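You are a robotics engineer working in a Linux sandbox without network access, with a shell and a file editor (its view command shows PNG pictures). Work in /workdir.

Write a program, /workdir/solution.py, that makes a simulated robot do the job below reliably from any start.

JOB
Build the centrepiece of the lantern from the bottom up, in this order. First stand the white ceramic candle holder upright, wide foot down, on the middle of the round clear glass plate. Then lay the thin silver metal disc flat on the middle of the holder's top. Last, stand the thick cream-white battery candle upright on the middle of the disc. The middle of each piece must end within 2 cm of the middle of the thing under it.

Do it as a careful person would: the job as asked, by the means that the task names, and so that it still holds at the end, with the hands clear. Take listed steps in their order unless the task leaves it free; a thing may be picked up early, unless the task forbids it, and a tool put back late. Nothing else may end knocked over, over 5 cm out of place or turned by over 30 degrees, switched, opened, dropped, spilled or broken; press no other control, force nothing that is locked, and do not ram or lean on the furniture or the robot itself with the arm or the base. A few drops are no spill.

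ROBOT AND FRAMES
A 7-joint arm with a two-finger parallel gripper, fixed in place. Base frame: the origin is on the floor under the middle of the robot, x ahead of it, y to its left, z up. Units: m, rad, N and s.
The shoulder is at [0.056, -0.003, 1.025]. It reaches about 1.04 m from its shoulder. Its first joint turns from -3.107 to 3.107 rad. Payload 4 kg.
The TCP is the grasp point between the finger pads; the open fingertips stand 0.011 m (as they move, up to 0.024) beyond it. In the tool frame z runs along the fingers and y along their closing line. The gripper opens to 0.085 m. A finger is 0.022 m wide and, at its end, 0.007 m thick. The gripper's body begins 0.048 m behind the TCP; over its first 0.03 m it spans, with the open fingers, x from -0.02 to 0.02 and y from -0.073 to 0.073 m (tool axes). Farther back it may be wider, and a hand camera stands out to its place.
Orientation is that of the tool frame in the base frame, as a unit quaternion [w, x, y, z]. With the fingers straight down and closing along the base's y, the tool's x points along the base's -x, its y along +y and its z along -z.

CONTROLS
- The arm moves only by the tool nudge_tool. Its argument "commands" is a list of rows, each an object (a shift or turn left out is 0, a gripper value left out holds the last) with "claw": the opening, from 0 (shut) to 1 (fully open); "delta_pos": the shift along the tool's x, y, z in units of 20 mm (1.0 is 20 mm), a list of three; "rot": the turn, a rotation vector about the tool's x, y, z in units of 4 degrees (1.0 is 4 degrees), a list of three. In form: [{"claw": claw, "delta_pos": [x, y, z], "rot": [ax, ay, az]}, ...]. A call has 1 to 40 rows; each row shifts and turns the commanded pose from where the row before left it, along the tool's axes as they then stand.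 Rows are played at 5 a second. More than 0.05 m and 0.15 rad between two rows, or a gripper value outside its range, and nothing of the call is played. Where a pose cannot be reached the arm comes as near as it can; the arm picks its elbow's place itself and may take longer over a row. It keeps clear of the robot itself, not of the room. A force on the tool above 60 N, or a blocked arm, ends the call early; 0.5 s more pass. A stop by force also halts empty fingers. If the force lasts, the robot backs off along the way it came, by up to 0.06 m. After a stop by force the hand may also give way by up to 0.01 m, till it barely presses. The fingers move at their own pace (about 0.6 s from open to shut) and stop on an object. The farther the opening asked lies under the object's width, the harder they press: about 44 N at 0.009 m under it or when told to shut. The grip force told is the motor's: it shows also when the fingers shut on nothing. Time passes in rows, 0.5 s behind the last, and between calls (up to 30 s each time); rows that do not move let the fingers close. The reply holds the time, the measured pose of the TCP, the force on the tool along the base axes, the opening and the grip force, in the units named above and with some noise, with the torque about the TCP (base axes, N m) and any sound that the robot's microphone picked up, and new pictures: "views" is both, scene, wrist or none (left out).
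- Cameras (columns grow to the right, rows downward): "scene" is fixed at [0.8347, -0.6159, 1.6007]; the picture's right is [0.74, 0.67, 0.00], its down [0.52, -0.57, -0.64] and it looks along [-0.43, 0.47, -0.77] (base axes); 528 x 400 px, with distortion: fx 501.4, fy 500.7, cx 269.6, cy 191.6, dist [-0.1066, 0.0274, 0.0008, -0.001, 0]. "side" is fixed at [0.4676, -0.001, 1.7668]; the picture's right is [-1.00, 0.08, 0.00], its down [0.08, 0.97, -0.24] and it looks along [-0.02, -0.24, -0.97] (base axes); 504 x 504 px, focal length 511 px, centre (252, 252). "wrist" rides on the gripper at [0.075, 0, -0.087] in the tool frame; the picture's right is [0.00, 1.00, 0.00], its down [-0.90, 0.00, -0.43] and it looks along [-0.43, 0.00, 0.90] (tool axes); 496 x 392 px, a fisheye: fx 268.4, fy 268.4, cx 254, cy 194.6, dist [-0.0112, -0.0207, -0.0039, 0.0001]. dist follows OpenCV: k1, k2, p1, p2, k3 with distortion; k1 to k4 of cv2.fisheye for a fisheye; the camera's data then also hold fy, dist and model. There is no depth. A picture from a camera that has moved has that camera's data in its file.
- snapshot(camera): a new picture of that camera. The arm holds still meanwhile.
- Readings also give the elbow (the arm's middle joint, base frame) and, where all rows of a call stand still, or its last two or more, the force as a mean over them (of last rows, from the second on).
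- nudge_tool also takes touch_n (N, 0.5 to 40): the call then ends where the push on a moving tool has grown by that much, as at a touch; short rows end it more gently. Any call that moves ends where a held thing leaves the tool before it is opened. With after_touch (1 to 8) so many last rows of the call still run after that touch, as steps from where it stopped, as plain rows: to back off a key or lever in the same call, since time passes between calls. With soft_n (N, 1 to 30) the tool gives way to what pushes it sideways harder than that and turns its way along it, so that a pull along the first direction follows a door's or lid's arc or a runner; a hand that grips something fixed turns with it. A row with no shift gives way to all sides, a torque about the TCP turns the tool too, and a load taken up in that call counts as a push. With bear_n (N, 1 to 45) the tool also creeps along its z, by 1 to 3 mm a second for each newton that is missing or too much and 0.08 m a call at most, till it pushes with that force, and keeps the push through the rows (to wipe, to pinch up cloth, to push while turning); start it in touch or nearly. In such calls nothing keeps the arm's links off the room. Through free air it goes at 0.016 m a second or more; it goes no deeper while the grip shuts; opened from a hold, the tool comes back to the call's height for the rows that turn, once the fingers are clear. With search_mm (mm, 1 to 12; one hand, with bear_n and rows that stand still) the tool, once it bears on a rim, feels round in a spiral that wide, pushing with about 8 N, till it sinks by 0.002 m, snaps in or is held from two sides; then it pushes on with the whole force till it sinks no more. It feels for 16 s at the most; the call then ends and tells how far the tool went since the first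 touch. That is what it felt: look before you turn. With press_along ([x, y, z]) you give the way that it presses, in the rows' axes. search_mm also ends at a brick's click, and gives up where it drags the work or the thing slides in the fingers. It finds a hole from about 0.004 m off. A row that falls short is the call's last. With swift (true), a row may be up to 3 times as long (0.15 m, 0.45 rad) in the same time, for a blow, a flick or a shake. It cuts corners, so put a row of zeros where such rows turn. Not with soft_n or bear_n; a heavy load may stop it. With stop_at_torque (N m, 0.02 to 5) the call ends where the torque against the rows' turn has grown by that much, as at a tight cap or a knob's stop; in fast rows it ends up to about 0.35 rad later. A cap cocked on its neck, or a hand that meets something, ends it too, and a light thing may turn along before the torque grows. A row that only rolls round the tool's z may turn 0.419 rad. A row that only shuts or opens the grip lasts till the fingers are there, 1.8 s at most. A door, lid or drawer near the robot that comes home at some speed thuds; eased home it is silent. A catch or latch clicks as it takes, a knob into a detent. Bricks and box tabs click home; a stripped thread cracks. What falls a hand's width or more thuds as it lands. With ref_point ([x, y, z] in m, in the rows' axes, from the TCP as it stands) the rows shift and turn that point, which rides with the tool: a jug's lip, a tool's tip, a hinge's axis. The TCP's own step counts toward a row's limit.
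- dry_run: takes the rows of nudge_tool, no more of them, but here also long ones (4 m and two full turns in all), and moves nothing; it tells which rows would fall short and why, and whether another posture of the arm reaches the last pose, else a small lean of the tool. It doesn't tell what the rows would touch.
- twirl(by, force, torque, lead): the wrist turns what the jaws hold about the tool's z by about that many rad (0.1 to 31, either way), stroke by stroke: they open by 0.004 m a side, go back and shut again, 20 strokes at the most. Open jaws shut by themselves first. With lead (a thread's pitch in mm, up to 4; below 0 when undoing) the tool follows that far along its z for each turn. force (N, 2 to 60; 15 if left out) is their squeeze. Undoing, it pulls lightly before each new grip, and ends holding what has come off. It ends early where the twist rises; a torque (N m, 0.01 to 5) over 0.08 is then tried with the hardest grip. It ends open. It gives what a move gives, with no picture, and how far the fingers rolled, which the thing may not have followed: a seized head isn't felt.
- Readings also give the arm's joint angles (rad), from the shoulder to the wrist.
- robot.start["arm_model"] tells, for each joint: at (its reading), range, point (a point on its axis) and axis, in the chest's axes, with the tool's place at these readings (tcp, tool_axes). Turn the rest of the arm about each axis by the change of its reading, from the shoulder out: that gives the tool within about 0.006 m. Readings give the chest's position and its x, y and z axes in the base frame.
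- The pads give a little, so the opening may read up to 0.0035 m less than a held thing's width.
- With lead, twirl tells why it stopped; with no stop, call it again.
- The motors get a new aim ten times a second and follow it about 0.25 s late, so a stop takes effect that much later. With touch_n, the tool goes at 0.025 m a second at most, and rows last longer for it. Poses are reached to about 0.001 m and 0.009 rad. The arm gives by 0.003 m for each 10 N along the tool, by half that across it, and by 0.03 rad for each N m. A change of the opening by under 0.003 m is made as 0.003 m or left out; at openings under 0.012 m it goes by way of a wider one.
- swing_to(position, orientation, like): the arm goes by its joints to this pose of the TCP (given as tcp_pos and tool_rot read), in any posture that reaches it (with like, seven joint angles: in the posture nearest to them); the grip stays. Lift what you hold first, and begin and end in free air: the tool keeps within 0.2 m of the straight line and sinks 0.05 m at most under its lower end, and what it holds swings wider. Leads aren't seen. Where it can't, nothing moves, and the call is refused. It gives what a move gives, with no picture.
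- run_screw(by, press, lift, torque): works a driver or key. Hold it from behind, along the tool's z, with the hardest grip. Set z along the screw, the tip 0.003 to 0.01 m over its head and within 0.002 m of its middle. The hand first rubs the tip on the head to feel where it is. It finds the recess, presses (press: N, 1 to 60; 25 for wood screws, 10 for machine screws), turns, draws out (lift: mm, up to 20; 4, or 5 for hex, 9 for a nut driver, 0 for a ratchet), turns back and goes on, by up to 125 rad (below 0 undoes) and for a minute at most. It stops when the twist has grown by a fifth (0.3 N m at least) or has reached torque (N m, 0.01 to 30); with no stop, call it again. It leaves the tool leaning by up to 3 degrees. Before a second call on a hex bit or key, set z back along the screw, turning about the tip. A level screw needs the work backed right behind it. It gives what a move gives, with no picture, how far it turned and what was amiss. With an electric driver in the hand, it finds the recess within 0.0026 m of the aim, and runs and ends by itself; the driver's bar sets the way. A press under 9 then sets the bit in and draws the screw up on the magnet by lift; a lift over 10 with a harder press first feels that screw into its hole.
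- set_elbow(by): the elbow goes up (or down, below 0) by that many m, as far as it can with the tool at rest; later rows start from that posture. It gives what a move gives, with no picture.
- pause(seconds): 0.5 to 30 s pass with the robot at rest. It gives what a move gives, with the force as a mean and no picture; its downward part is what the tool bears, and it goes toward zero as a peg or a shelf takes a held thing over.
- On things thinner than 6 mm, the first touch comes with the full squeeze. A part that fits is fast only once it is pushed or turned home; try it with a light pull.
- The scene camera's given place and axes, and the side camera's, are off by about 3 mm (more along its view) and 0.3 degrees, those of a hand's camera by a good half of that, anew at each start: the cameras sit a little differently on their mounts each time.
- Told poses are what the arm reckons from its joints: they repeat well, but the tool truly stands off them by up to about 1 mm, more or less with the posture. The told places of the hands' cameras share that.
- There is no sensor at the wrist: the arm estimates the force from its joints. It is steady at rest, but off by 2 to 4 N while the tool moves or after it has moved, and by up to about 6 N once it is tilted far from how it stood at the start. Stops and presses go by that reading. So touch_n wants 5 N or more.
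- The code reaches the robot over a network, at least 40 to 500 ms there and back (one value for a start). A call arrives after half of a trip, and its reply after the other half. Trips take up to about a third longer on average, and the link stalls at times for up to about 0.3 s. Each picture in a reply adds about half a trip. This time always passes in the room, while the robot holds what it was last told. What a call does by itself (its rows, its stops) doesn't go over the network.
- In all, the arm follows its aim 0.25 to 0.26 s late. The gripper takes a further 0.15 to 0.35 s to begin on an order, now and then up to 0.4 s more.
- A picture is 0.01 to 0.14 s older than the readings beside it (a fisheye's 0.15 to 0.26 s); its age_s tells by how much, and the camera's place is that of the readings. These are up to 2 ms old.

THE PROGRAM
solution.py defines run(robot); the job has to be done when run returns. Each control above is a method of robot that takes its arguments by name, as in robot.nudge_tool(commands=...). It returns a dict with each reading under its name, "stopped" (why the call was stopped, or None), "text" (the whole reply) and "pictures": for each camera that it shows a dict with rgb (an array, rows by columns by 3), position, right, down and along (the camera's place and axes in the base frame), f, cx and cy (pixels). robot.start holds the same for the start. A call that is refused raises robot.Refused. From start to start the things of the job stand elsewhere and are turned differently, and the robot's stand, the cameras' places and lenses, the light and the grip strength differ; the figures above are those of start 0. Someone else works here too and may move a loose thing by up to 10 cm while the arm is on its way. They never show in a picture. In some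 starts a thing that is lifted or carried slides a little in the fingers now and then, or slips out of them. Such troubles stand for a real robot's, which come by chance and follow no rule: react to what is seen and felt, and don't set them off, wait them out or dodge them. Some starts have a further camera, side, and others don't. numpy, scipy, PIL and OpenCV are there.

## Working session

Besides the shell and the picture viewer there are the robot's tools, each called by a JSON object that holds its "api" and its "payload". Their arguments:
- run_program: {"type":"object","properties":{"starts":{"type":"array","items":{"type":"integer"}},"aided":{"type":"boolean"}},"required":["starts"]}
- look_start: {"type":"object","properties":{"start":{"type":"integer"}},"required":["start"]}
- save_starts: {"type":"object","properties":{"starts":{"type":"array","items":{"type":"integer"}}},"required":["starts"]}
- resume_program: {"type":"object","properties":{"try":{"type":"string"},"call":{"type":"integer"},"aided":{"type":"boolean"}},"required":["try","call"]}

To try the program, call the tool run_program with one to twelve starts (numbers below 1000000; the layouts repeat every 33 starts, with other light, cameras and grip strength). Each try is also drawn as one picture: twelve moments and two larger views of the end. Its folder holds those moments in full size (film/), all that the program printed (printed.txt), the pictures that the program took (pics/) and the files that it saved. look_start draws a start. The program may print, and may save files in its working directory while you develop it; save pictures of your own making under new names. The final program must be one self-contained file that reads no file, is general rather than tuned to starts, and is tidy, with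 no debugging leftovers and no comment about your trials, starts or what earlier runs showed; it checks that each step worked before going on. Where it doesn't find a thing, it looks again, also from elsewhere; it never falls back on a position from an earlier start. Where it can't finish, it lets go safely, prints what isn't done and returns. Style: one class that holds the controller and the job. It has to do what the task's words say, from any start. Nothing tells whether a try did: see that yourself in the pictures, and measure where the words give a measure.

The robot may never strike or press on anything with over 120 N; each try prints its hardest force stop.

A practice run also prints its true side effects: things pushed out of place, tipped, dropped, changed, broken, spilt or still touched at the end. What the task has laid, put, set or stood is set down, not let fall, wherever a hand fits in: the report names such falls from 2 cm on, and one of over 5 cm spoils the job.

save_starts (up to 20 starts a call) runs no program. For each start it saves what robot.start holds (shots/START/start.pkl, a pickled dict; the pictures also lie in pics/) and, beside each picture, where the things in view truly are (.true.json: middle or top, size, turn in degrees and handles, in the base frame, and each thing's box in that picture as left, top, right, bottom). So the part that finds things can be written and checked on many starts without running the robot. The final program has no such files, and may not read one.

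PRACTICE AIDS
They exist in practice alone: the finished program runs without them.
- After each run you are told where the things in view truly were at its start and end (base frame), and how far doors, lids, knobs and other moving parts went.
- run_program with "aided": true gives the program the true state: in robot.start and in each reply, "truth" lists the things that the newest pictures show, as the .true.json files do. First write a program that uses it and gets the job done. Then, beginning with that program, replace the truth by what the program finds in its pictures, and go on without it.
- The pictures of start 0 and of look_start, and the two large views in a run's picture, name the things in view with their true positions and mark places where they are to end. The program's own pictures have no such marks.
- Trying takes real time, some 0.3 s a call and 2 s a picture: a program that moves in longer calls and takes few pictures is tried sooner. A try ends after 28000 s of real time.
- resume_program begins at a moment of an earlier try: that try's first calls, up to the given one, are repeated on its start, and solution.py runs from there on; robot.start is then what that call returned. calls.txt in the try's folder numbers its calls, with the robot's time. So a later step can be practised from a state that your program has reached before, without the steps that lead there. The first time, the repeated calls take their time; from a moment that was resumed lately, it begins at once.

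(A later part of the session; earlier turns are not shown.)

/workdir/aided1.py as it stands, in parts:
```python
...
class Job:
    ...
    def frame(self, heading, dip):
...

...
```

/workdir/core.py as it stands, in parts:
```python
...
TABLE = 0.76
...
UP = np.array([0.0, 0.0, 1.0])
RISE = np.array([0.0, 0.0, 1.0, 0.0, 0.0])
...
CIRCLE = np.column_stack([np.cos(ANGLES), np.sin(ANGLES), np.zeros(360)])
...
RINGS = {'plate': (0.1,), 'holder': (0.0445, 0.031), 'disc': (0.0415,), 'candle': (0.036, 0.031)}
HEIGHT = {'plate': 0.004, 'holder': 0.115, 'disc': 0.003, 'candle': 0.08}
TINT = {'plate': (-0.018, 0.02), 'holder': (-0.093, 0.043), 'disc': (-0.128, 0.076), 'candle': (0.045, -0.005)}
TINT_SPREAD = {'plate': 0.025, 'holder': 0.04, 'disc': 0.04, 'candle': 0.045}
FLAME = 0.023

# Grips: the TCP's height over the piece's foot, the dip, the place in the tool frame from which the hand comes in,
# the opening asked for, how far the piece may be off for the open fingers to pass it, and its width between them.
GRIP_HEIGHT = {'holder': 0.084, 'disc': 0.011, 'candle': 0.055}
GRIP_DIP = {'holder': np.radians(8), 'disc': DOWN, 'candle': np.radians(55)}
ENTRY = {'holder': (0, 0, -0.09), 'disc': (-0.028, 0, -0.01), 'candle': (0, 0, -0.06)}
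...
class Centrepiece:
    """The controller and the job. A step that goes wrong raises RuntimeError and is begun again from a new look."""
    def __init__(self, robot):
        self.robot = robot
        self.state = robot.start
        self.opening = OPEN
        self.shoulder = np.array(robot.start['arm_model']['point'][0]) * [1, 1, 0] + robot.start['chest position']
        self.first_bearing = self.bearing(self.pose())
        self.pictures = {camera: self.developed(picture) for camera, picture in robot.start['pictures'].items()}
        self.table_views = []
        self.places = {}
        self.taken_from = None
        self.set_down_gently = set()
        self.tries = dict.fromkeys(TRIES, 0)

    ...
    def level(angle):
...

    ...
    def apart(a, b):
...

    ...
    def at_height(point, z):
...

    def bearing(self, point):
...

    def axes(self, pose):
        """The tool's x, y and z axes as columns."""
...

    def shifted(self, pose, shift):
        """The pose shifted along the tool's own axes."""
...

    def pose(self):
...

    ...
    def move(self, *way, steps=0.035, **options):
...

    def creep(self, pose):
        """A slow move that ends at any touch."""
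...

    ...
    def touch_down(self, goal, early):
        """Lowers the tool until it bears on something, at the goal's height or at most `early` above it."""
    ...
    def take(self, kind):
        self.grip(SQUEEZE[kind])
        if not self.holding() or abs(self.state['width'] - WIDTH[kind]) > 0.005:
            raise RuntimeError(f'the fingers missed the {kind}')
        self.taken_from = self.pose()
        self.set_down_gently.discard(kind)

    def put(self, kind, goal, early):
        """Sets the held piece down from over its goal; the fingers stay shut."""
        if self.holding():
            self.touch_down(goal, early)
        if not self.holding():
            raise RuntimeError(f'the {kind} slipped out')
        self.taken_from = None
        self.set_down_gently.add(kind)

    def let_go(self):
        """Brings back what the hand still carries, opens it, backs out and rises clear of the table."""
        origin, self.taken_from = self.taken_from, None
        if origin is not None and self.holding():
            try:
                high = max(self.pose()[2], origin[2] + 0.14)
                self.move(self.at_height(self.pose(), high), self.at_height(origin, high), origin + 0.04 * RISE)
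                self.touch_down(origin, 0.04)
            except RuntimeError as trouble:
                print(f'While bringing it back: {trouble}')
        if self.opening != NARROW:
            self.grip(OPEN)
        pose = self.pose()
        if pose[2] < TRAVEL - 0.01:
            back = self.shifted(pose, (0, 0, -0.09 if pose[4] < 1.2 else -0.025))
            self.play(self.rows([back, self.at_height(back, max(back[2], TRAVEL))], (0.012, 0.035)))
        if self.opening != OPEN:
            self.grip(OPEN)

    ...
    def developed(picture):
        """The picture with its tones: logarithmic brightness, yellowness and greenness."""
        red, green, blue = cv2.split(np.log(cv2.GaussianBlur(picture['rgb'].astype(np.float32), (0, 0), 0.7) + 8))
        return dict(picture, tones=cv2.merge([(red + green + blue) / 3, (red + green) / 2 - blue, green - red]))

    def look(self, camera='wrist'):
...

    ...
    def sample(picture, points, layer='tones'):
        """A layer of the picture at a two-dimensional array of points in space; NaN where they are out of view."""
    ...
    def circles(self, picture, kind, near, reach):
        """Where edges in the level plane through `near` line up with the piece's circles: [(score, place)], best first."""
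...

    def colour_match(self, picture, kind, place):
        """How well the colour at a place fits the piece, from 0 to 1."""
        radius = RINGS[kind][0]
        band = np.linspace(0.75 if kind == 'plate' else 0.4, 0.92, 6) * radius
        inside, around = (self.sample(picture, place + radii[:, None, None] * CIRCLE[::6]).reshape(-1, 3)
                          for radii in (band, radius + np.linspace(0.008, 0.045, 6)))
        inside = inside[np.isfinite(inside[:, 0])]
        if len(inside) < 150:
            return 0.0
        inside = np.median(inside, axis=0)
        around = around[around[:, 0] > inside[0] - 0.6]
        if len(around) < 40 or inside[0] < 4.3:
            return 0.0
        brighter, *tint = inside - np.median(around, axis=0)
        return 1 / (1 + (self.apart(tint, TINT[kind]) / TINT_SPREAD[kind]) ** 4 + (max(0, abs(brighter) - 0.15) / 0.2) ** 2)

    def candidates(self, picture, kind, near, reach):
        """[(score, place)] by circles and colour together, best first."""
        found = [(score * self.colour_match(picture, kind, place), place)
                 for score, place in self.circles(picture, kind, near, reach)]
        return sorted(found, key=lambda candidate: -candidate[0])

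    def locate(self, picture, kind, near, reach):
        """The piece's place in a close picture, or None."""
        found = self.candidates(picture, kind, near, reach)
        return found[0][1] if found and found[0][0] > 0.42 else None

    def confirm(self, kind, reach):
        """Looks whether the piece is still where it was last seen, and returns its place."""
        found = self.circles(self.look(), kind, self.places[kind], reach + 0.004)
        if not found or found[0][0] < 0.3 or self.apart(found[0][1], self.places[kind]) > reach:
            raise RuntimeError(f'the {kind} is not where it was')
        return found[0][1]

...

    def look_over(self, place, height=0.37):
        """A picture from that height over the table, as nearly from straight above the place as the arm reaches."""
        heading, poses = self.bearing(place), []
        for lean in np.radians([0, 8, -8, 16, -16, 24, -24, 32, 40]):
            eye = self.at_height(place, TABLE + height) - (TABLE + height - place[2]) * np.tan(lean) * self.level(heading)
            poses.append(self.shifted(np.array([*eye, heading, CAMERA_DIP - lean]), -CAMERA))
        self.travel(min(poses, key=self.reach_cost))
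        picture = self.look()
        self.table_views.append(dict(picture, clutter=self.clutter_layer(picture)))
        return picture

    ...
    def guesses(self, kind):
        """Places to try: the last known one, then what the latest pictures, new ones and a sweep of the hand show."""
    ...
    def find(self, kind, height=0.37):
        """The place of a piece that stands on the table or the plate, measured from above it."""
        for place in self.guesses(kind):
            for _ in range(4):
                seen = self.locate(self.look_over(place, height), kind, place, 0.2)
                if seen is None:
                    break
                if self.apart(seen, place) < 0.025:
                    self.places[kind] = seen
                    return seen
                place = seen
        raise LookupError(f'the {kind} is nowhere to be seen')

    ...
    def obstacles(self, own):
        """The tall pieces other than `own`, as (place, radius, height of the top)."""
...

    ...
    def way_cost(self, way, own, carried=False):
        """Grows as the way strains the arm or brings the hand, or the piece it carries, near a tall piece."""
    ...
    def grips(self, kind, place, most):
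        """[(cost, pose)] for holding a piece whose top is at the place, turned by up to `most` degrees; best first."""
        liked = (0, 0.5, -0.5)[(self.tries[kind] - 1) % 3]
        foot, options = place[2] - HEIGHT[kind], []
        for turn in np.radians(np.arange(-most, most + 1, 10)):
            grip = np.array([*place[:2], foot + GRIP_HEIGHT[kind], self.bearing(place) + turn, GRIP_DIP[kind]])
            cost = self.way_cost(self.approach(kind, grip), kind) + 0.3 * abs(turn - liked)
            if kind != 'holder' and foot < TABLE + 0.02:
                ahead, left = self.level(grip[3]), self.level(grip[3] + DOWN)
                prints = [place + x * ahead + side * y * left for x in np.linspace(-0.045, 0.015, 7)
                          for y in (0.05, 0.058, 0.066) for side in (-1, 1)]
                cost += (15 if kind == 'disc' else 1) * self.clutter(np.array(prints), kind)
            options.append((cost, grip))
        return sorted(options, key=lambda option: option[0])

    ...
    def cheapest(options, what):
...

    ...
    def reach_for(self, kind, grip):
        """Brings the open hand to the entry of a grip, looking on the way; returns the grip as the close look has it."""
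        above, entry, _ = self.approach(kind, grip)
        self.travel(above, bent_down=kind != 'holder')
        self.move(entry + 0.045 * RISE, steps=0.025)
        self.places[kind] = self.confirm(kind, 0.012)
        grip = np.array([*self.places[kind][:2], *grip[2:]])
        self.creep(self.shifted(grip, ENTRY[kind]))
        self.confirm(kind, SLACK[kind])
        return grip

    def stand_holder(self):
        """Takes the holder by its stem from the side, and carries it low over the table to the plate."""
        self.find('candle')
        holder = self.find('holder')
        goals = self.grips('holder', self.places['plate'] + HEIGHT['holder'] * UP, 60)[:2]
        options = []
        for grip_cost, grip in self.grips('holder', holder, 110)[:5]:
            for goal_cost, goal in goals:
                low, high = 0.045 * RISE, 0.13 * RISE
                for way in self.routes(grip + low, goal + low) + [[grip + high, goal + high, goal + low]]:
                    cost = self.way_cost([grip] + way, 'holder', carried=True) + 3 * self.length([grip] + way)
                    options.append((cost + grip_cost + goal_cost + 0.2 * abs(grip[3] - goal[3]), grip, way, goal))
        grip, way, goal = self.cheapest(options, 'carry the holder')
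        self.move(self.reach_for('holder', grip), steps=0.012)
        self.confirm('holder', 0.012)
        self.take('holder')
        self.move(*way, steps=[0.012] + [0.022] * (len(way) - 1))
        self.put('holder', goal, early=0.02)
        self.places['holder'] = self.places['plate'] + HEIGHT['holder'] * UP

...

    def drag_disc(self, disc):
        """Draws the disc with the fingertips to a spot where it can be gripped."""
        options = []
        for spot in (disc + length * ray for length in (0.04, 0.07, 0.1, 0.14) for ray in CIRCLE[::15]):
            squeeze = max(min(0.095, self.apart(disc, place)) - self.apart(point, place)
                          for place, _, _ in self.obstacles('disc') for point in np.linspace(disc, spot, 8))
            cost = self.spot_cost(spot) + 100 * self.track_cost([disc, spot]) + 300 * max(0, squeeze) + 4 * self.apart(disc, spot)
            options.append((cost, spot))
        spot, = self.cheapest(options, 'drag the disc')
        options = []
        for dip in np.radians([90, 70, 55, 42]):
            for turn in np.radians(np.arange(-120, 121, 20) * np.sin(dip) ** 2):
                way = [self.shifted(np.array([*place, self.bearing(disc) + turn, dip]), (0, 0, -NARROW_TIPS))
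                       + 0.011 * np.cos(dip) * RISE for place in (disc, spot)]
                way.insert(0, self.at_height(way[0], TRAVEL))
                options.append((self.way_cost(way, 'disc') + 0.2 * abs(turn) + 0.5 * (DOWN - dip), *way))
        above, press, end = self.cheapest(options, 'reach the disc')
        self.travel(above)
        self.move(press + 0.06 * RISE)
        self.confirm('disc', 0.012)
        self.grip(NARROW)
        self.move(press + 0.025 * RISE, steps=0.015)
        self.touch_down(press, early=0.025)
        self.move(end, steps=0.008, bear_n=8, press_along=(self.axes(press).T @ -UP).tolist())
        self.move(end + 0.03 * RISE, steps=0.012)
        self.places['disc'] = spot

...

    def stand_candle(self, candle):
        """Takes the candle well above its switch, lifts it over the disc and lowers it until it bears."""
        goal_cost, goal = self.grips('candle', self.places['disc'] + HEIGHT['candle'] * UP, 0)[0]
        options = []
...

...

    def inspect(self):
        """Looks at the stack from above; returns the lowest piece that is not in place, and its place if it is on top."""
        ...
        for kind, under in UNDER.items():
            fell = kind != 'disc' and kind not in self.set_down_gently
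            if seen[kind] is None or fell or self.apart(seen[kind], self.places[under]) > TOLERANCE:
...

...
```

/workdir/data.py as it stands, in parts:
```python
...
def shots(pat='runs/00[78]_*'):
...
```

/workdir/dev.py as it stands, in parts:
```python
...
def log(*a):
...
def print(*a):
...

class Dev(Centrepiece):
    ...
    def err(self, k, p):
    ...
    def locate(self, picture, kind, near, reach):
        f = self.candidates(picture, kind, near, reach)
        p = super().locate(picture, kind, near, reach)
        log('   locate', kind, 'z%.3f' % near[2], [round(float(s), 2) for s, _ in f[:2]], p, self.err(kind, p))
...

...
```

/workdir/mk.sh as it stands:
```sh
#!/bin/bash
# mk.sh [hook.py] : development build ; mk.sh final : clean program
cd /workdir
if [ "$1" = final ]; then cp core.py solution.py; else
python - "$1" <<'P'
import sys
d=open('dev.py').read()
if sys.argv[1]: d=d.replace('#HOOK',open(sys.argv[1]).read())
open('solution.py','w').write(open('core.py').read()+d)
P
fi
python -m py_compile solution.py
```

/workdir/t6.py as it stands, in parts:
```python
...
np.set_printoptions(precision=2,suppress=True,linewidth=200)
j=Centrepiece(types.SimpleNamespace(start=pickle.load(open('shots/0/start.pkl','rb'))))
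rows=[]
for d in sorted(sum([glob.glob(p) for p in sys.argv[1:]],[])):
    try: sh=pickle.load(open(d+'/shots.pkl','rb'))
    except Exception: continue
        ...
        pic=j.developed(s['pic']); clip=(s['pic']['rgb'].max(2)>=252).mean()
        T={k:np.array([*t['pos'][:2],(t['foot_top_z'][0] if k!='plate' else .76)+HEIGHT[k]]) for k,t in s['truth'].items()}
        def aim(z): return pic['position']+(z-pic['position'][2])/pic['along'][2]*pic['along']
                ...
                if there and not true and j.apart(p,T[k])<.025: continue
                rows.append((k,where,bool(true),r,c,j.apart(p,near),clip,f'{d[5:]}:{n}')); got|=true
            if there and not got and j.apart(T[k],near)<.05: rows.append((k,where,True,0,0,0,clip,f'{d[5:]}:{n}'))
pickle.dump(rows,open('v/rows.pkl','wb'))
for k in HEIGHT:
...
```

View /workdir/v/a.png

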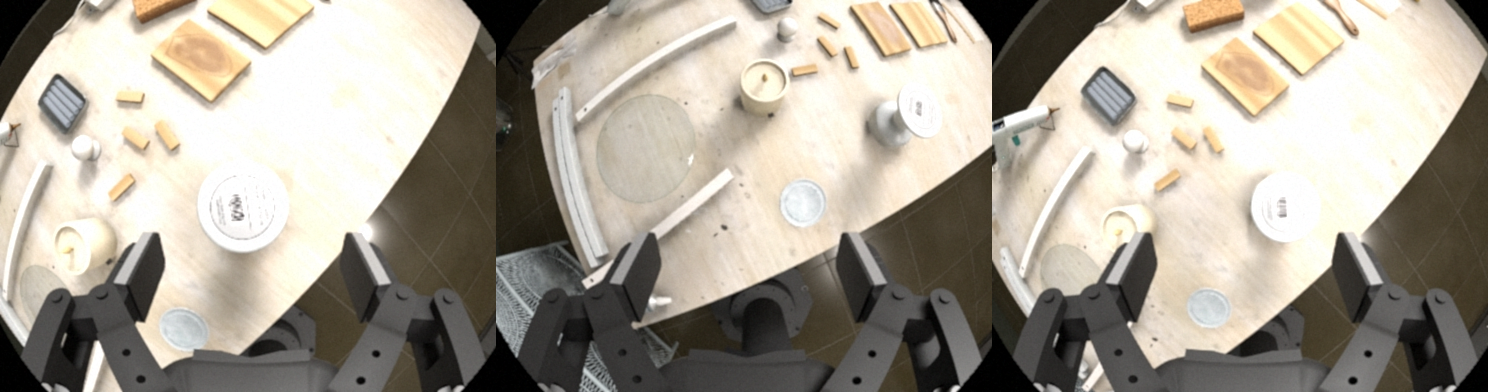

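```bash
cd /workdir; cp core.py v/core_c2.py; python - <<'P'
s=open('core.py').read()
s=s.replace('''        """The picture with its tones: logarithmic brightness, yellowness and greenness."""
        red, green, blue = cv2.split(np.log(cv2.GaussianBlur(picture['rgb'].astype(np.float32), (0, 0), 0.7) + 8))
        return dict(picture, tones=cv2.merge([(red + green + blue) / 3, (red + green) / 2 - blue, green - red]))
''','''        """The picture with its tones (logarithmic brightness, yellowness, greenness) and where it is burnt out."""
        smooth = cv2.GaussianBlur(picture['rgb'].astype(np.float32), (0, 0), 0.7)
        red, green, blue = cv2.split(np.log(smooth + 8))
        tones = cv2.merge([(red + green + blue) / 3, (red + green) / 2 - blue, green - red])
        return dict(picture, tones=tones, burnt=np.float32(smooth.max(axis=2) > 250))
''')
a=s.index('    def colour_match'); b=s.index('    def candidates')
s=s[:a]+'''    def colour_match(self, picture, kind, place):
        """How well the colour at a place fits the piece, from 0 to 1. Burnt-out parts tell nothing either way."""
        radius = RINGS[kind][0]
        inside, around = (place + radii[:, None, None] * CIRCLE[::6] for radii in (
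            np.linspace(0.75 if kind == 'plate' else 0.4, 0.92, 6) * radius, radius + np.linspace(0.008, 0.045, 6)))
        (inside, burnt_inside), (around, burnt_around) = (
            (self.sample(picture, points), self.sample(picture, points, 'burnt') > 0) for points in (inside, around))
        seen = np.isfinite(inside[..., 0])
        if seen.sum() < 150:
            return 0.0
        brightness = np.median(inside[seen][:, 0])
        lit = around[..., 0] > brightness - 0.6
        if lit.sum() < 40 or brightness < 4.3:
            return 0.0
        doubt = max(burnt_inside[seen].mean(), burnt_around[lit].mean())
        inside, around = inside[seen & ~burnt_inside], around[lit & ~burnt_around]
        if min(len(inside), len(around)) < 30:
            return NEUTRAL
        brighter, *tint = np.median(inside, axis=0) - np.median(around, axis=0)
        misfit = (self.apart(tint, TINT[kind]) / TINT_SPREAD[kind] / (1 + DOUBT * doubt)) ** 4
        return 1 / (1 + misfit + (max(0, abs(brighter) - 0.15) / 0.2) ** 2)

'''+s[b:]
s=s.replace("FLAME = 0.023\n","FLAME = 0.023\nNEUTRAL, DOUBT = 0.8, 0.7\n")
open('core.py','w').write(s)
P
cat > t7.py <<'P'
import sys,types,pickle,glob
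from core import *
from multiprocessing import Pool
np.set_printoptions(precision=2,suppress=True,linewidth=200)
j=Centrepiece(types.SimpleNamespace(start=pickle.load(open('shots/0/start.pkl','rb'))))
def gained(pic,g):
    return dict(pic,rgb=np.clip(pic['rgb']*g+.5,0,255).astype(np.uint8))
def work(d):
    rows=[]
    try: sh=pickle.load(open(d+'/shots.pkl','rb'))
    except Exception: return rows
    last={}
    for n,s in enumerate(sh):
        if not s['tag'].endswith('look_over') or 'plate' not in s['truth']: continue
        key=tuple(np.round(s['pose'][:3]/.03).astype(int))+tuple(round(t['pos'][2],1) for t in s['truth'].values())
        if key in last: continue
        last[key]=1
        im=s['pic']['rgb']; med=np.median(im[100:230,150:350].max(2))
        for g in (1,max(1,262/med)):
          pic=j.developed(gained(s['pic'],g)); clip=pic['burnt'].mean()
          T={k:np.array([*t['pos'][:2],(t['foot_top_z'][0] if k!='plate' else .76)+HEIGHT[k]]) for k,t in s['truth'].items()}
          def aim(z): return pic['position']+(z-pic['position'][2])/pic['along'][2]*pic['along']
          jobs=[(k,aim(TABLE+HEIGHT[k]),.2,'table') for k in HEIGHT]
          if j.apart(aim(.76),T['plate'])<.04:
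            jobs+=[(k,j.at_height(T['plate'],z),.09,'stack') for k,z in (('holder',.879),('disc',.882),('candle',.962))]
          for k,near,reach,where in jobs:
            there=k in T and abs(T[k][2]-near[2])<.008 and s['truth'][k].get('tilt',0)%180<8
            covered=there and any(o!=k and o!='plate' and k!='plate' and j.apart(T[o],T[k])<.03 and T[o][2]>T[k][2] for o in T)
            got=False
            for r,p in j.circles(pic,k,near,reach)[:8]:
                c=j.colour_match(pic,k,p); true=there and j.apart(p,T[k])<.012
                if there and j.apart(p,T[k])<.025 and (covered or not true): continue
                who=''
                if not true:
                    ray=(p-pic['position'])/(p-pic['position'])[2]
                    who=''.join(o[0] for o in T if o!=k and min(j.apart(pic['position']+ray*(z-pic['position'][2]),T[o]) for z in np.linspace(T[o][2]-HEIGHT[o],T[o][2],6))<.03)
                    if k in T and not there and min(j.apart(pic['position']+ray*(z-pic['position'][2]),T[k]) for z in np.linspace(T[k][2]-HEIGHT[k],T[k][2],6))<.04: who+='*'
                    elif there and min(j.apart(pic['position']+ray*(z-pic['position'][2]),T[k]) for z in np.linspace(T[k][2]-HEIGHT[k],T[k][2],6))<.03: who+='='
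                rows.append((k,where,bool(true),r,c,j.apart(p,near),clip,f'{d[5:]}:{n}{who}',g>1,j.apart(p,T[k]) if true else 0)); got|=true
            if there and not covered and not got and j.apart(T[k],near)<.05: rows.append((k,where,True,0,0,0,clip,f'{d[5:]}:{n}',g>1,0))
    return rows
if __name__=='__main__':
  rows=sum(Pool(4).map(work,sorted(sum([glob.glob(p) for p in sys.argv[1:]],[]))),[])
  pickle.dump(rows,open('v/rows.pkl','wb'))
  for k in HEIGHT:
    for where in ('table','stack'):
      for g in (False,True):
        R=[r for r in rows if r[8]==g]
        tr=sorted([r for r in R if r[:3]==(k,where,True) and r[5]<.05],key=lambda r:r[3]*r[4])
        fa=sorted([r for r in R if r[:3]==(k,where,False) and r[7][-1] not in '=*'],key=lambda r:-r[3]*r[4])
        f=lambda L:' '.join('%.2fx%.2f(%s)'%(r[3],r[4],r[7].replace('_start','_')[1:]) for r in L[:4])
        if tr: print(k,where,'burnt' if g else '',len(tr),'maxerr %.1f'%(1000*max(r[9] for r in tr)),'\n  T',f(tr),'\n  F',f(fa))
P
nproc; time python t7.py 'runs/01[2-5]_*'
```

```text
2
plate table  34 maxerr 6.7 
  T 0.49x0.97(13_12:11) 0.48x1.00(13_15:0) 0.50x0.99(13_13:0) 0.52x0.99(14_0:0) 
  F 0.39x0.94(15_1:1) 0.38x0.93(15_1:4) 0.38x0.91(12_1:2) 0.35x0.93(12_1:31)
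plate table burnt 34 maxerr 6.7 
  T 0.51x0.88(15_0:0) 0.50x0.91(14_0:0) 0.46x1.00(13_12:11) 0.46x1.00(13_15:0) 
  F 0.47x0.95(12_1:45h) 0.47x0.96(12_1:30h) 0.53x0.78(12_1:35) 0.48x0.79(12_1:19)
holder table  25 maxerr 6.1 
  T 0.59x0.98(13_10:2) 0.72x1.00(13_13:2) 0.74x1.00(12_8:2) 0.76x0.99(13_14:7) 
  F 0.46x1.00(13_10:16d) 0.45x0.97(13_10:14d) 0.43x1.00(15_1:4d) 0.42x0.99(14_0:53d)
holder table burnt 25 maxerr 6.1 
  T 0.47x0.80(13_13:2) 0.56x0.80(15_1:4) 0.57x0.80(15_1:1) 0.58x0.80(12_1:2) 
  F 0.53x0.80(12_1:49) 0.43x0.97(13_10:2d) 0.53x0.76(12_1:49) 0.40x0.98(12_5:7)
disc table  17 maxerr 4.9 
  T 0.82x0.80(13_10:19) 0.82x1.00(13_10:15) 0.88x0.95(12_5:12) 0.87x1.00(12_8:16) 
  F 0.73x0.67(14_14:23h) 0.46x0.96(13_14:7h) 0.44x0.98(15_14:2) 0.46x0.93(13_18:1)
disc table burnt 17 maxerr 5.6 
  T 0.76x0.80(13_10:19) 0.76x0.80(13_10:15) 0.86x0.80(13_13:8) 0.91x0.80(12_1:15) 
  F 0.74x0.94(13_14:14h) 0.69x0.98(13_14:7h) 0.62x0.96(12_8:2h) 0.72x0.74(12_1:10h)
disc stack  9 maxerr 4.7 
  T 0.79x0.98(12_5:16) 0.84x0.97(13_11:22) 0.85x0.97(13_13:12) 0.87x0.96(13_18:18) 
  F 0.16x0.10(13_18:18h) 0.22x0.01(13_10:0) 0.39x0.01(13_14:46) 0.39x0.01(13_11:28)
disc stack burnt 9 maxerr 6.4 
  T 0.58x0.80(12_8:24) 0.61x0.80(13_11:22) 0.64x0.80(13_15:16) 0.66x0.80(12_5:16) 
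  F 0.31x0.80(15_1:0) 0.30x0.80(12_1:0) 0.27x0.80(13_13:0) 0.27x0.80(13_18:0)
candle table  31 maxerr 7.2 
  T 0.83x0.84(15_1:2) 0.84x0.85(12_1:1) 0.75x0.97(12_8:25) 0.76x0.97(13_13:1) 
  F 0.55x0.80(13_10:1d) 0.36x0.95(12_1:40) 0.34x0.99(12_1:33) 0.34x0.97(12_1:48)
candle table burnt 31 maxerr 8.0 
  T 0.72x0.96(13_13:13) 0.72x0.99(12_5:1) 0.72x0.99(12_5:17) 0.74x0.97(12_8:25) 
  F 0.57x0.99(12_1:49) 0.63x0.80(15_1:1d) 0.63x0.80(12_1:2d) 0.60x0.80(13_13:2d)
candle stack  7 maxerr 4.4 
  T 0.72x0.99(13_15:22) 0.73x0.99(13_13:18) 0.74x0.99(13_14:46) 0.75x0.98(13_16:18) 
  F 0.26x0.75(12_5:16) 0.21x0.92(13_16:18) 0.22x0.86(14_14:0) 0.30x0.59(13_18:18)
candle stack burnt 7 maxerr 8.8 
  T 0.68x0.97(12_8:29) 0.69x0.99(13_14:46) 0.70x0.99(13_15:22) 0.72x0.99(13_11:28) 
  F 0.45x0.80(13_16:12hpd) 0.44x0.80(12_5:16hpd) 0.37x0.83(12_1:19) 0.38x0.80(13_13:12hpd)
real	0m42.738s
user	1m12.974s
sys	0m6.787s
```

```bash
cd /workdir; for d in 015_start0 015_start1 015_start14; do echo == $d; grep EXP runs/$d/log.txt | awk '/EXP [0-9]/{printf "\n%s %s %s z%s:",$2,$3,$4,$10} /EXP   t/{printf " %s z%s",$2,$8; if($10>3) printf "(tilt%s)",$10} /after/{printf " | after tilt %s",$10} /trouble/{printf " TROUBLE"}'; echo; done; grep -h "leaves\|left the\|slip" runs/01[23]*/log.txt | cut -c1-200 | sed 's/ q \[[^]]*\]//' | head -20
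```

```text
== 015_start0

55 0.055 0.062 z-4: t2 z-74 | after tilt 0
25 0.045 0.062 z5: t2 z7 t5 z6 t9 z6 t12 z6 t16 z6 t20 z6 t23 z6 | after tilt 0
55 0.055 0.068 z-3: t2 z-3 t5 z-3 t9 z-3 t12 z-3 t16 z-3 t20 z-3 t23 z-3 | after tilt 0
45 0.052 0.0 z-1: t2 z-0 t5 z-1 t9 z-1 t12 z-1 t16 z-1 t20 z-1 t23 z-1 | after tilt 0
55 0.055 0.062 z-3: t2 z-3 t5 z-4 t9 z-4 t12 z-4 t16 z-4 t20 z-4 t23 z-4 | after tilt 0
25 0.045 0.062 z6: t2 z6 t5 z6 t9 z6 t13 z6 t16 z6 t20 z6 t23 z6 | after tilt 0
55 0.055 0.068 z-4: t2 z-3 t5 z-3 t9 z-3 t12 z-3 t16 z-3 t20 z-3 t23 z-3 | after tilt 0
45 0.052 0.0 z-2: t2 z-1 t6 z-1 t9 z-1 t12 z-1 t16 z-1 t20 z-1 t23 z-1 | after tilt 0
== 015_start1
 TROUBLE TROUBLE
25 0.045 0.062 z5: t2 z-64 | after tilt 0
55 0.055 0.068 z-3: t2 z-4 t6 z-4 t9 z-4 t13 z-4 t16 z-4 t20 z-4 t23 z-4 | after tilt 0
45 0.052 0.0 z3: t2 z3 t5 z3 t9 z3 t12 z3 t16 z3 t19 z3 t23 z3 | after tilt 0
55 0.055 0.062 z-4: t2 z-4 t5 z-4 t9 z-4 t12 z-4 t16 z-4 t19 z-4 t22 z-4 | after tilt 0
25 0.045 0.062 z5: t2 z6 t5 z5 t9 z5 t12 z5 t16 z5 t19 z5 t23 z5 | after tilt 0
55 0.055 0.068 z-4: t2 z-64(tilt26) | after tilt 26
== 015_start14

55 0.055 0.062 z-4: t1 z-3 t4 z-4 t8 z-4 t11 z-4 t14 z-4 t17 z-4 t20 z-4 | after tilt 0
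25 0.045 0.062 z6: t1 z7 t4 z7 t8 z7 t11 z7 t14 z7 t17 z7 t20 z7 | after tilt 0
55 0.055 0.068 z-4: t2 z-75 | after tilt 0
45 0.052 0.0 z-1: t2 z0 t5 z-1 t8 z-1 t12 z-1 t15 z-1 t18 z-1 t21 z-1 | after tilt 0
55 0.055 0.062 z-4: t2 z-3 t5 z-3 t8 z-3 t12 z-3 t15 z-3 t18 z-3 t21 z-3 | after tilt 0
25 0.045 0.062 z5: t1 z6 t4 z6 t8 z6 t11 z6 t14 z6 t17 z6 t20 z6 | after tilt 0
55 0.055 0.068 z-4: t1 z-4 t5 z-4 t8 z-4 t11 z-4 t14 z-4 t17 z-4 t20 z-4 | after tilt 0
45 0.052 0.0 z-1: t2 z-46 t5 z-46 t8 z-46 t11 z-46 t14 z-46 t18 z-46 t21 z-46 | after tilt 0
  play 14 [] [ 0.3841 -0.6805  0.9398 -0.7806  0.9604] F [2.2, -0.3, -0.1] w 0.0624 0.0 t 118.1 stopped in row 6: the held thing left the tool; the commanded pos
## Trouble with the candle: stopped in row 6: the held thing left the tool; the commanded pose is now the measured one
  play 21 [] [ 0.5492 -0.2002  0.8287 -0.094   1.5728] F [1.1, 0.7, -0.9] w 0.0763 0.1 t 80.3 stopped in row 13: the held thing left the tool; the commanded pose
## Trouble with the disc: stopped in row 13: the held thing left the tool; the commanded pose is now the measured one
  play 18 [] [ 0.5418 -0.2691  0.8454 -2.5367  1.5651] F [-0.5, -1.2, -2.2] w 0.0768 0.0 t 149.0 stopped in row 11: the held thing left the tool; the commanded p
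## Trouble with the disc: stopped in row 11: the held thing left the tool; the commanded pose is now the measured one
  play 13 [] [ 0.5408 -0.2677  0.8851 -0.5239  1.5689] F [-0.8, -0.8, -1.2] w 0.0768 0.0 t 181.8 stopped in row 7: the held thing left the tool; the commanded po
## Trouble with the disc: stopped in row 7: the held thing left the tool; the commanded pose is now the measured one
```

```bash
cd /workdir; cat > t8.py <<'P'
import sys,types,pickle,glob
from t7 import *
def label(pic,place):
    mid,top=(j.sample(pic,place+r[:,None,None]*CIRCLE[::6])[...,0] for r in (np.linspace(.002,.016,8),np.linspace(.02,.04,4)))
    return np.nanmedian(top)-np.nanpercentile(mid,10)
out={}
for d in sorted(glob.glob('runs/01[2-5]_*')):
    sh=pickle.load(open(d+'/shots.pkl','rb'))
    for n,s in enumerate(sh[:30]):
        if not s['tag'].endswith('look_over') or 'plate' not in s['truth']: continue
        im=s['pic']['rgb']; med=np.median(im[100:230,150:350].max(2))
        T={k:np.array([*t['pos'][:2],(t['foot_top_z'][0] if k!='plate' else .76)+HEIGHT[k]]) for k,t in s['truth'].items()}
        for g in (1,max(1,262/med)):
            pic=j.developed(gained(s['pic'],g))
            aim=pic['position']+(.875-pic['position'][2])/pic['along'][2]*pic['along']
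            for r,p in j.circles(pic,'holder',aim,.2)[:4]:
                true='holder' in T and j.apart(p,T['holder'])<.012
                cov='disc' in T and T['disc'][2]>.85
                if r*j.colour_match(pic,'holder',p)>.3: out.setdefault((true,true and cov,g>1),[]).append(round(float(label(pic,p)),2))
for k,v in sorted(out.items()): print(k,len(v),np.percentile(v,[0,5,25,50,75,95,100]))
P
python t8.py 2>&1 | grep -v Warn
```

```text
(np.False_, np.False_, False) 47 [-0.05 -0.04 -0.01  0.02  0.04  0.09  0.35]
(np.False_, np.False_, np.True_) 92 [-0.05 -0.03 -0.03 -0.02  0.01  0.07  1.01]
(np.True_, np.False_, False) 69 [0.19 0.3  0.33 0.36 0.39 0.43 1.18]
(np.True_, np.False_, np.True_) 54 [0.18 0.2  0.24 0.3  0.32 0.4  0.42]
(np.True_, np.True_, False) 12 [0.01 0.02 0.03 0.03 0.04 0.06 0.06]
(np.True_, np.True_, np.True_) 12 [0.   0.   0.   0.   0.01 0.01 0.02]
```

```bash
cd /workdir; python - <<'P'
s=open('core.py').read()
def rep(a,b):
    global s
    assert s.count(a)==1,(s.count(a),a)
    s=s.replace(a,b)
rep("NEUTRAL, DOUBT = 0.8, 0.7\n","")
rep("return NEUTRAL","return 0.8")
rep("(1 + DOUBT * doubt)","(1 + 0.7 * doubt)")
rep("FLAME = 0.023\n","LEAST_SCORE = {'plate': 0.35, 'holder': 0.33, 'disc': 0.42, 'candle': 0.5}\nFLAME = 0.023\n")
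a=s.index('    def locate'); b=s.index('    def confirm')
s=s[:a]+'''    def labelled(self, picture, place):
        """Whether the middle of a top shows the dark bars of the holder's label."""
        middle, top = (self.sample(picture, place + radii[:, None, None] * CIRCLE[::6])[..., 0]
                       for radii in (np.linspace(0.002, 0.016, 8), np.linspace(0.02, 0.04, 4)))
        return np.mean(middle < np.nanmedian(top) - 0.13) > 0.1

    def in_line(self, picture, place, other):
        """Whether the line of sight to a place passes through a tall piece whose top is at `other`."""
        eye = picture['position']
        return any(self.apart(eye + (place - eye) * (z - eye[2]) / (place - eye)[2], other) < 0.03
                   for z in np.linspace(TABLE, other[2], 6))

    def locate(self, picture, kind, near, reach, others=()):
        """The piece's place in a close picture, or None. `others` are places of pieces not to be taken for it."""
        found = [(score * (1 - 1.5 * self.apart(place, near)), place)
                 for score, place in self.candidates(picture, kind, near, reach)
                 if score > LEAST_SCORE[kind] and (kind != 'holder' or self.labelled(picture, place))
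                 and not any(self.in_line(picture, place, other) for other in others)]
        return max(found, key=lambda candidate: candidate[0], default=(0, None))[1]

'''+s[b:]
rep('''        for place in self.guesses(kind):
            for _ in range(4):
                seen = self.locate(self.look_over(place, height), kind, place, 0.2)
''','''        others = [place for place, _, _ in self.obstacles(kind) if kind == 'disc']
        for place in self.guesses(kind):
            for _ in range(4):
                seen = self.locate(self.look_over(place, height), kind, place, 0.2, others)
''')
# holder grip: short of the axis
rep('''# Grips: the TCP's height over the piece's foot, the dip, the place in the tool frame from which the hand comes in,
# the opening asked for, how far the piece may be off for the open fingers to pass it, and its width between them.
''','''# Grips: the TCP's height over the piece's foot, how far it stays short of the piece's axis, the dip, the place in the
# tool frame from which the hand comes in, the opening asked for, how far the piece may be off for the open fingers to
# pass it, and its width between them.
''')
rep("GRIP_DIP = {","SHORT = {'holder': 0.006, 'disc': 0.0, 'candle': 0.0}\nGRIP_DIP = {")
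rep('''            grip = np.array([*place[:2], foot + GRIP_HEIGHT[kind], self.bearing(place) + turn, GRIP_DIP[kind]])
''','''            heading = self.bearing(place) + turn
            grip = self.at_height([*(place - SHORT[kind] * self.level(heading)), heading, GRIP_DIP[kind]], foot + GRIP_HEIGHT[kind])
''')
rep('''        self.places[kind] = self.confirm(kind, 0.012)
        grip = np.array([*self.places[kind][:2], *grip[2:]])
''','''        shift = self.confirm(kind, 0.012) - self.places[kind]
        self.places[kind], grip = self.places[kind] + shift, grip + [*shift, 0, 0]
''')
rep("low, high = 0.045 * RISE","low, high = 0.05 * RISE")
# unsettled pieces
rep("        self.set_down_gently = set()\n","        self.unsettled = {}\n")
rep("        self.set_down_gently.discard(kind)\n","        self.unsettled[kind] = self.places[kind]\n")
rep("        self.set_down_gently.add(kind)\n","        del self.unsettled[kind]\n")
rep("kind not in self.set_down_gently","kind in self.unsettled")
rep('''                high = max(self.pose()[2], origin[2] + 0.14)
                self.move(self.at_height(self.pose(), high), self.at_height(origin, high), origin + 0.04 * RISE)
                self.touch_down(origin, 0.04)
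''','''                if self.apart(self.pose(), origin) > 0.01:
                    high = max(self.pose()[2], origin[2] + 0.17)
                    self.move(self.at_height(self.pose(), high), self.at_height(origin, high), origin + 0.05 * RISE)
                self.touch_down(origin, 0.05)
''')
a=s.index('    def stand_candle'); b=s.index('    def inspect')
s=s[:a]+'''    def candle_in_hand(self):
        """Looks at the held candle; returns how far it is off the TCP, sideways. It must not have slid far."""
        picture, tcp = self.look(), self.pose()[:3]
        rims = [(found[0], slide, found[1]) for slide in np.arange(0, 0.04, 0.003) for found in self.circles(
            picture, 'candle', tcp + (HEIGHT['candle'] - GRIP_HEIGHT['candle'] - slide) * UP, 0.015)[:1]]
        least = max([0.3] + [0.8 * score for score, _, _ in rims])
        slide, rim = next(((slide, rim) for score, slide, rim in rims if score > least), (np.inf, None))
        if slide > 0.02:
            raise RuntimeError('the candle does not sit well in the fingers')
        return (rim - tcp)[:2]

    def stand_candle(self, candle):
        """Takes the candle well above its switch, checks the grip, lifts it over the disc and lowers it until it bears."""
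        goal_cost, goal = self.grips('candle', self.places['disc'] + HEIGHT['candle'] * UP, 0)[0]
        options = []
        for cost, grip in self.grips('candle', candle, 60):
            way = [self.at_height(grip, goal[2] + 0.048), goal + 0.048 * RISE]
            options.append((cost + goal_cost + self.way_cost(way, 'candle'), grip, way))
        grip, way = self.cheapest(options, 'carry the candle')
        self.creep(self.reach_for('candle', grip))
        self.confirm('candle', 0.007)
        self.take('candle')
        self.move(self.pose() + 0.03 * RISE, steps=0.008)
        ahead = self.candle_in_hand() @ self.level(grip[3])[:2]
        aside = [*(-ahead * self.level(goal[3])), 0, 0]
        self.move(way[0], way[1] + aside, steps=0.045)
        self.put('candle', goal + aside, early=0.05)

'''+s[b:]
open('core.py','w').write(s)
d=open('dev.py').read()
d=d.replace("def locate(self, picture, kind, near, reach):","def locate(self, picture, kind, near, reach, others=()):").replace("super().locate(picture, kind, near, reach)","super().locate(picture, kind, near, reach, others)")
d=d.replace("    def drag_disc(self","""    def candle_in_hand(self):
        r = super().candle_in_hand(); log('   in hand', r * 1000, self.err('candle', self.pose()[:2] + r), self.tr('candle')); return r

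    def drag_disc(self""")
open('dev.py','w').write(d)
P
./mk.sh; cat > t9.py <<'P'
import sys,types,pickle,glob
from t7 import *
for d in sorted(glob.glob('runs/015_*')):
    sh=pickle.load(open(d+'/shots.pkl','rb')); out=[]
    for n,s in enumerate(sh):
        if not s['tag'].endswith('where') or abs(s['pose'][4]-.96)>.05 or s['pose'][2]>.93: continue
        j.look=lambda: j.developed(s['pic']); j.pose=lambda: s['pose']
        t=s['truth']['candle']; slide=s['pose'][2]-.055-t['foot_top_z'][0]
        try: r=np.round((j.candle_in_hand()+s['pose'][:2]-t['pos'][:2])*1000)
        except RuntimeError: r='X'
        out.append(f'{slide*1000:.0f}:{r}')
    print(d,' '.join(out[::2]))
sh=pickle.load(open('runs/015_start1/shots.pkl','rb')); s=sh[66]; t=s['truth']['candle']
print([(round(float(a),2),p) for a,p in j.candidates(j.developed(s['pic']),'candle',j.at_height(t['pos'],.84),.05)[:2]],t)
P
python t9.py
```

```text
runs/015_start0 1:[-1.  2.] 0:[3. 4.] 0:[3. 4.] 0:[3. 4.] 0:[3. 4.] -1:[-1.  3.] 1:[3. 3.] 1:[3. 3.] 1:[3. 3.] 0:[-2.  2.] 0:[3. 4.] 0:[3. 4.] 0:[3. 4.]
runs/015_start1 0:[ 1. -5.] 1:[ 1. -4.] 1:[ 1. -4.] 1:[ 1. -4.] 0:[ 1. -4.] 1:[-0. -5.] 1:[-0. -5.] 1:[-0. -5.] -0:[ 1. -4.]
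runs/015_start14 0:[1. 4.] 0:[ 2. -3.] 0:[ 2. -3.] 0:[1. 3.] -0:[1. 3.] -0:[ 1. -3.] 0:[ 2. -3.] 0:[ 2. -3.] 0:[ 2. -3.] 0:[ 1. -2.] 0:[ 1. -3.] 0:[ 1. -3.] 0:[ 1. -3.]
[(0.55, array([ 0.37, -0.7 ,  0.84])), (0.06, array([ 0.34, -0.72,  0.84]))] {'name': 'battery candle', 'centre': [0.38, -0.697, 0.821], 'size': [0.073, 0.073, 0.103], 'yaw': -49.0, 'tilt': 26, 'foot_top_z': [0.757, 0.886], 'pos': array([ 0.38, -0.7 ,  0.82])}
```

```bash
cd /workdir; python - <<'P'
s=open('core.py').read()
def rep(a,b):
    global s
    assert s.count(a)==1,(s.count(a),a)
    s=s.replace(a,b)
rep("returns how far it is off the TCP, sideways. It must not have slid far.","returns how far its axis is off the TCP, in the tool frame.")
rep("        return (rim - tcp)[:2]\n","        return self.axes(self.pose()).T @ ((rim - tcp) * [1, 1, 0])\n")
rep('''        ahead = self.candle_in_hand() @ self.level(grip[3])[:2]
        aside = [*(-ahead * self.level(goal[3])), 0, 0]
        self.move(way[0], way[1] + aside, steps=0.045)
        self.put('candle', goal + aside, early=0.05)
''','''        goal = self.shifted(goal, -self.candle_in_hand())
        self.move(way[0], self.at_height(goal, way[0][2]), steps=0.045)
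        self.put('candle', goal, early=0.05)
''')
open('core.py','w').write(s)
d=open('dev.py').read()
d=d.replace("self.err('candle', self.pose()[:2] + r), ","")
open('dev.py','w').write(d)
P
./mk.sh
```

```text
(no output)
```

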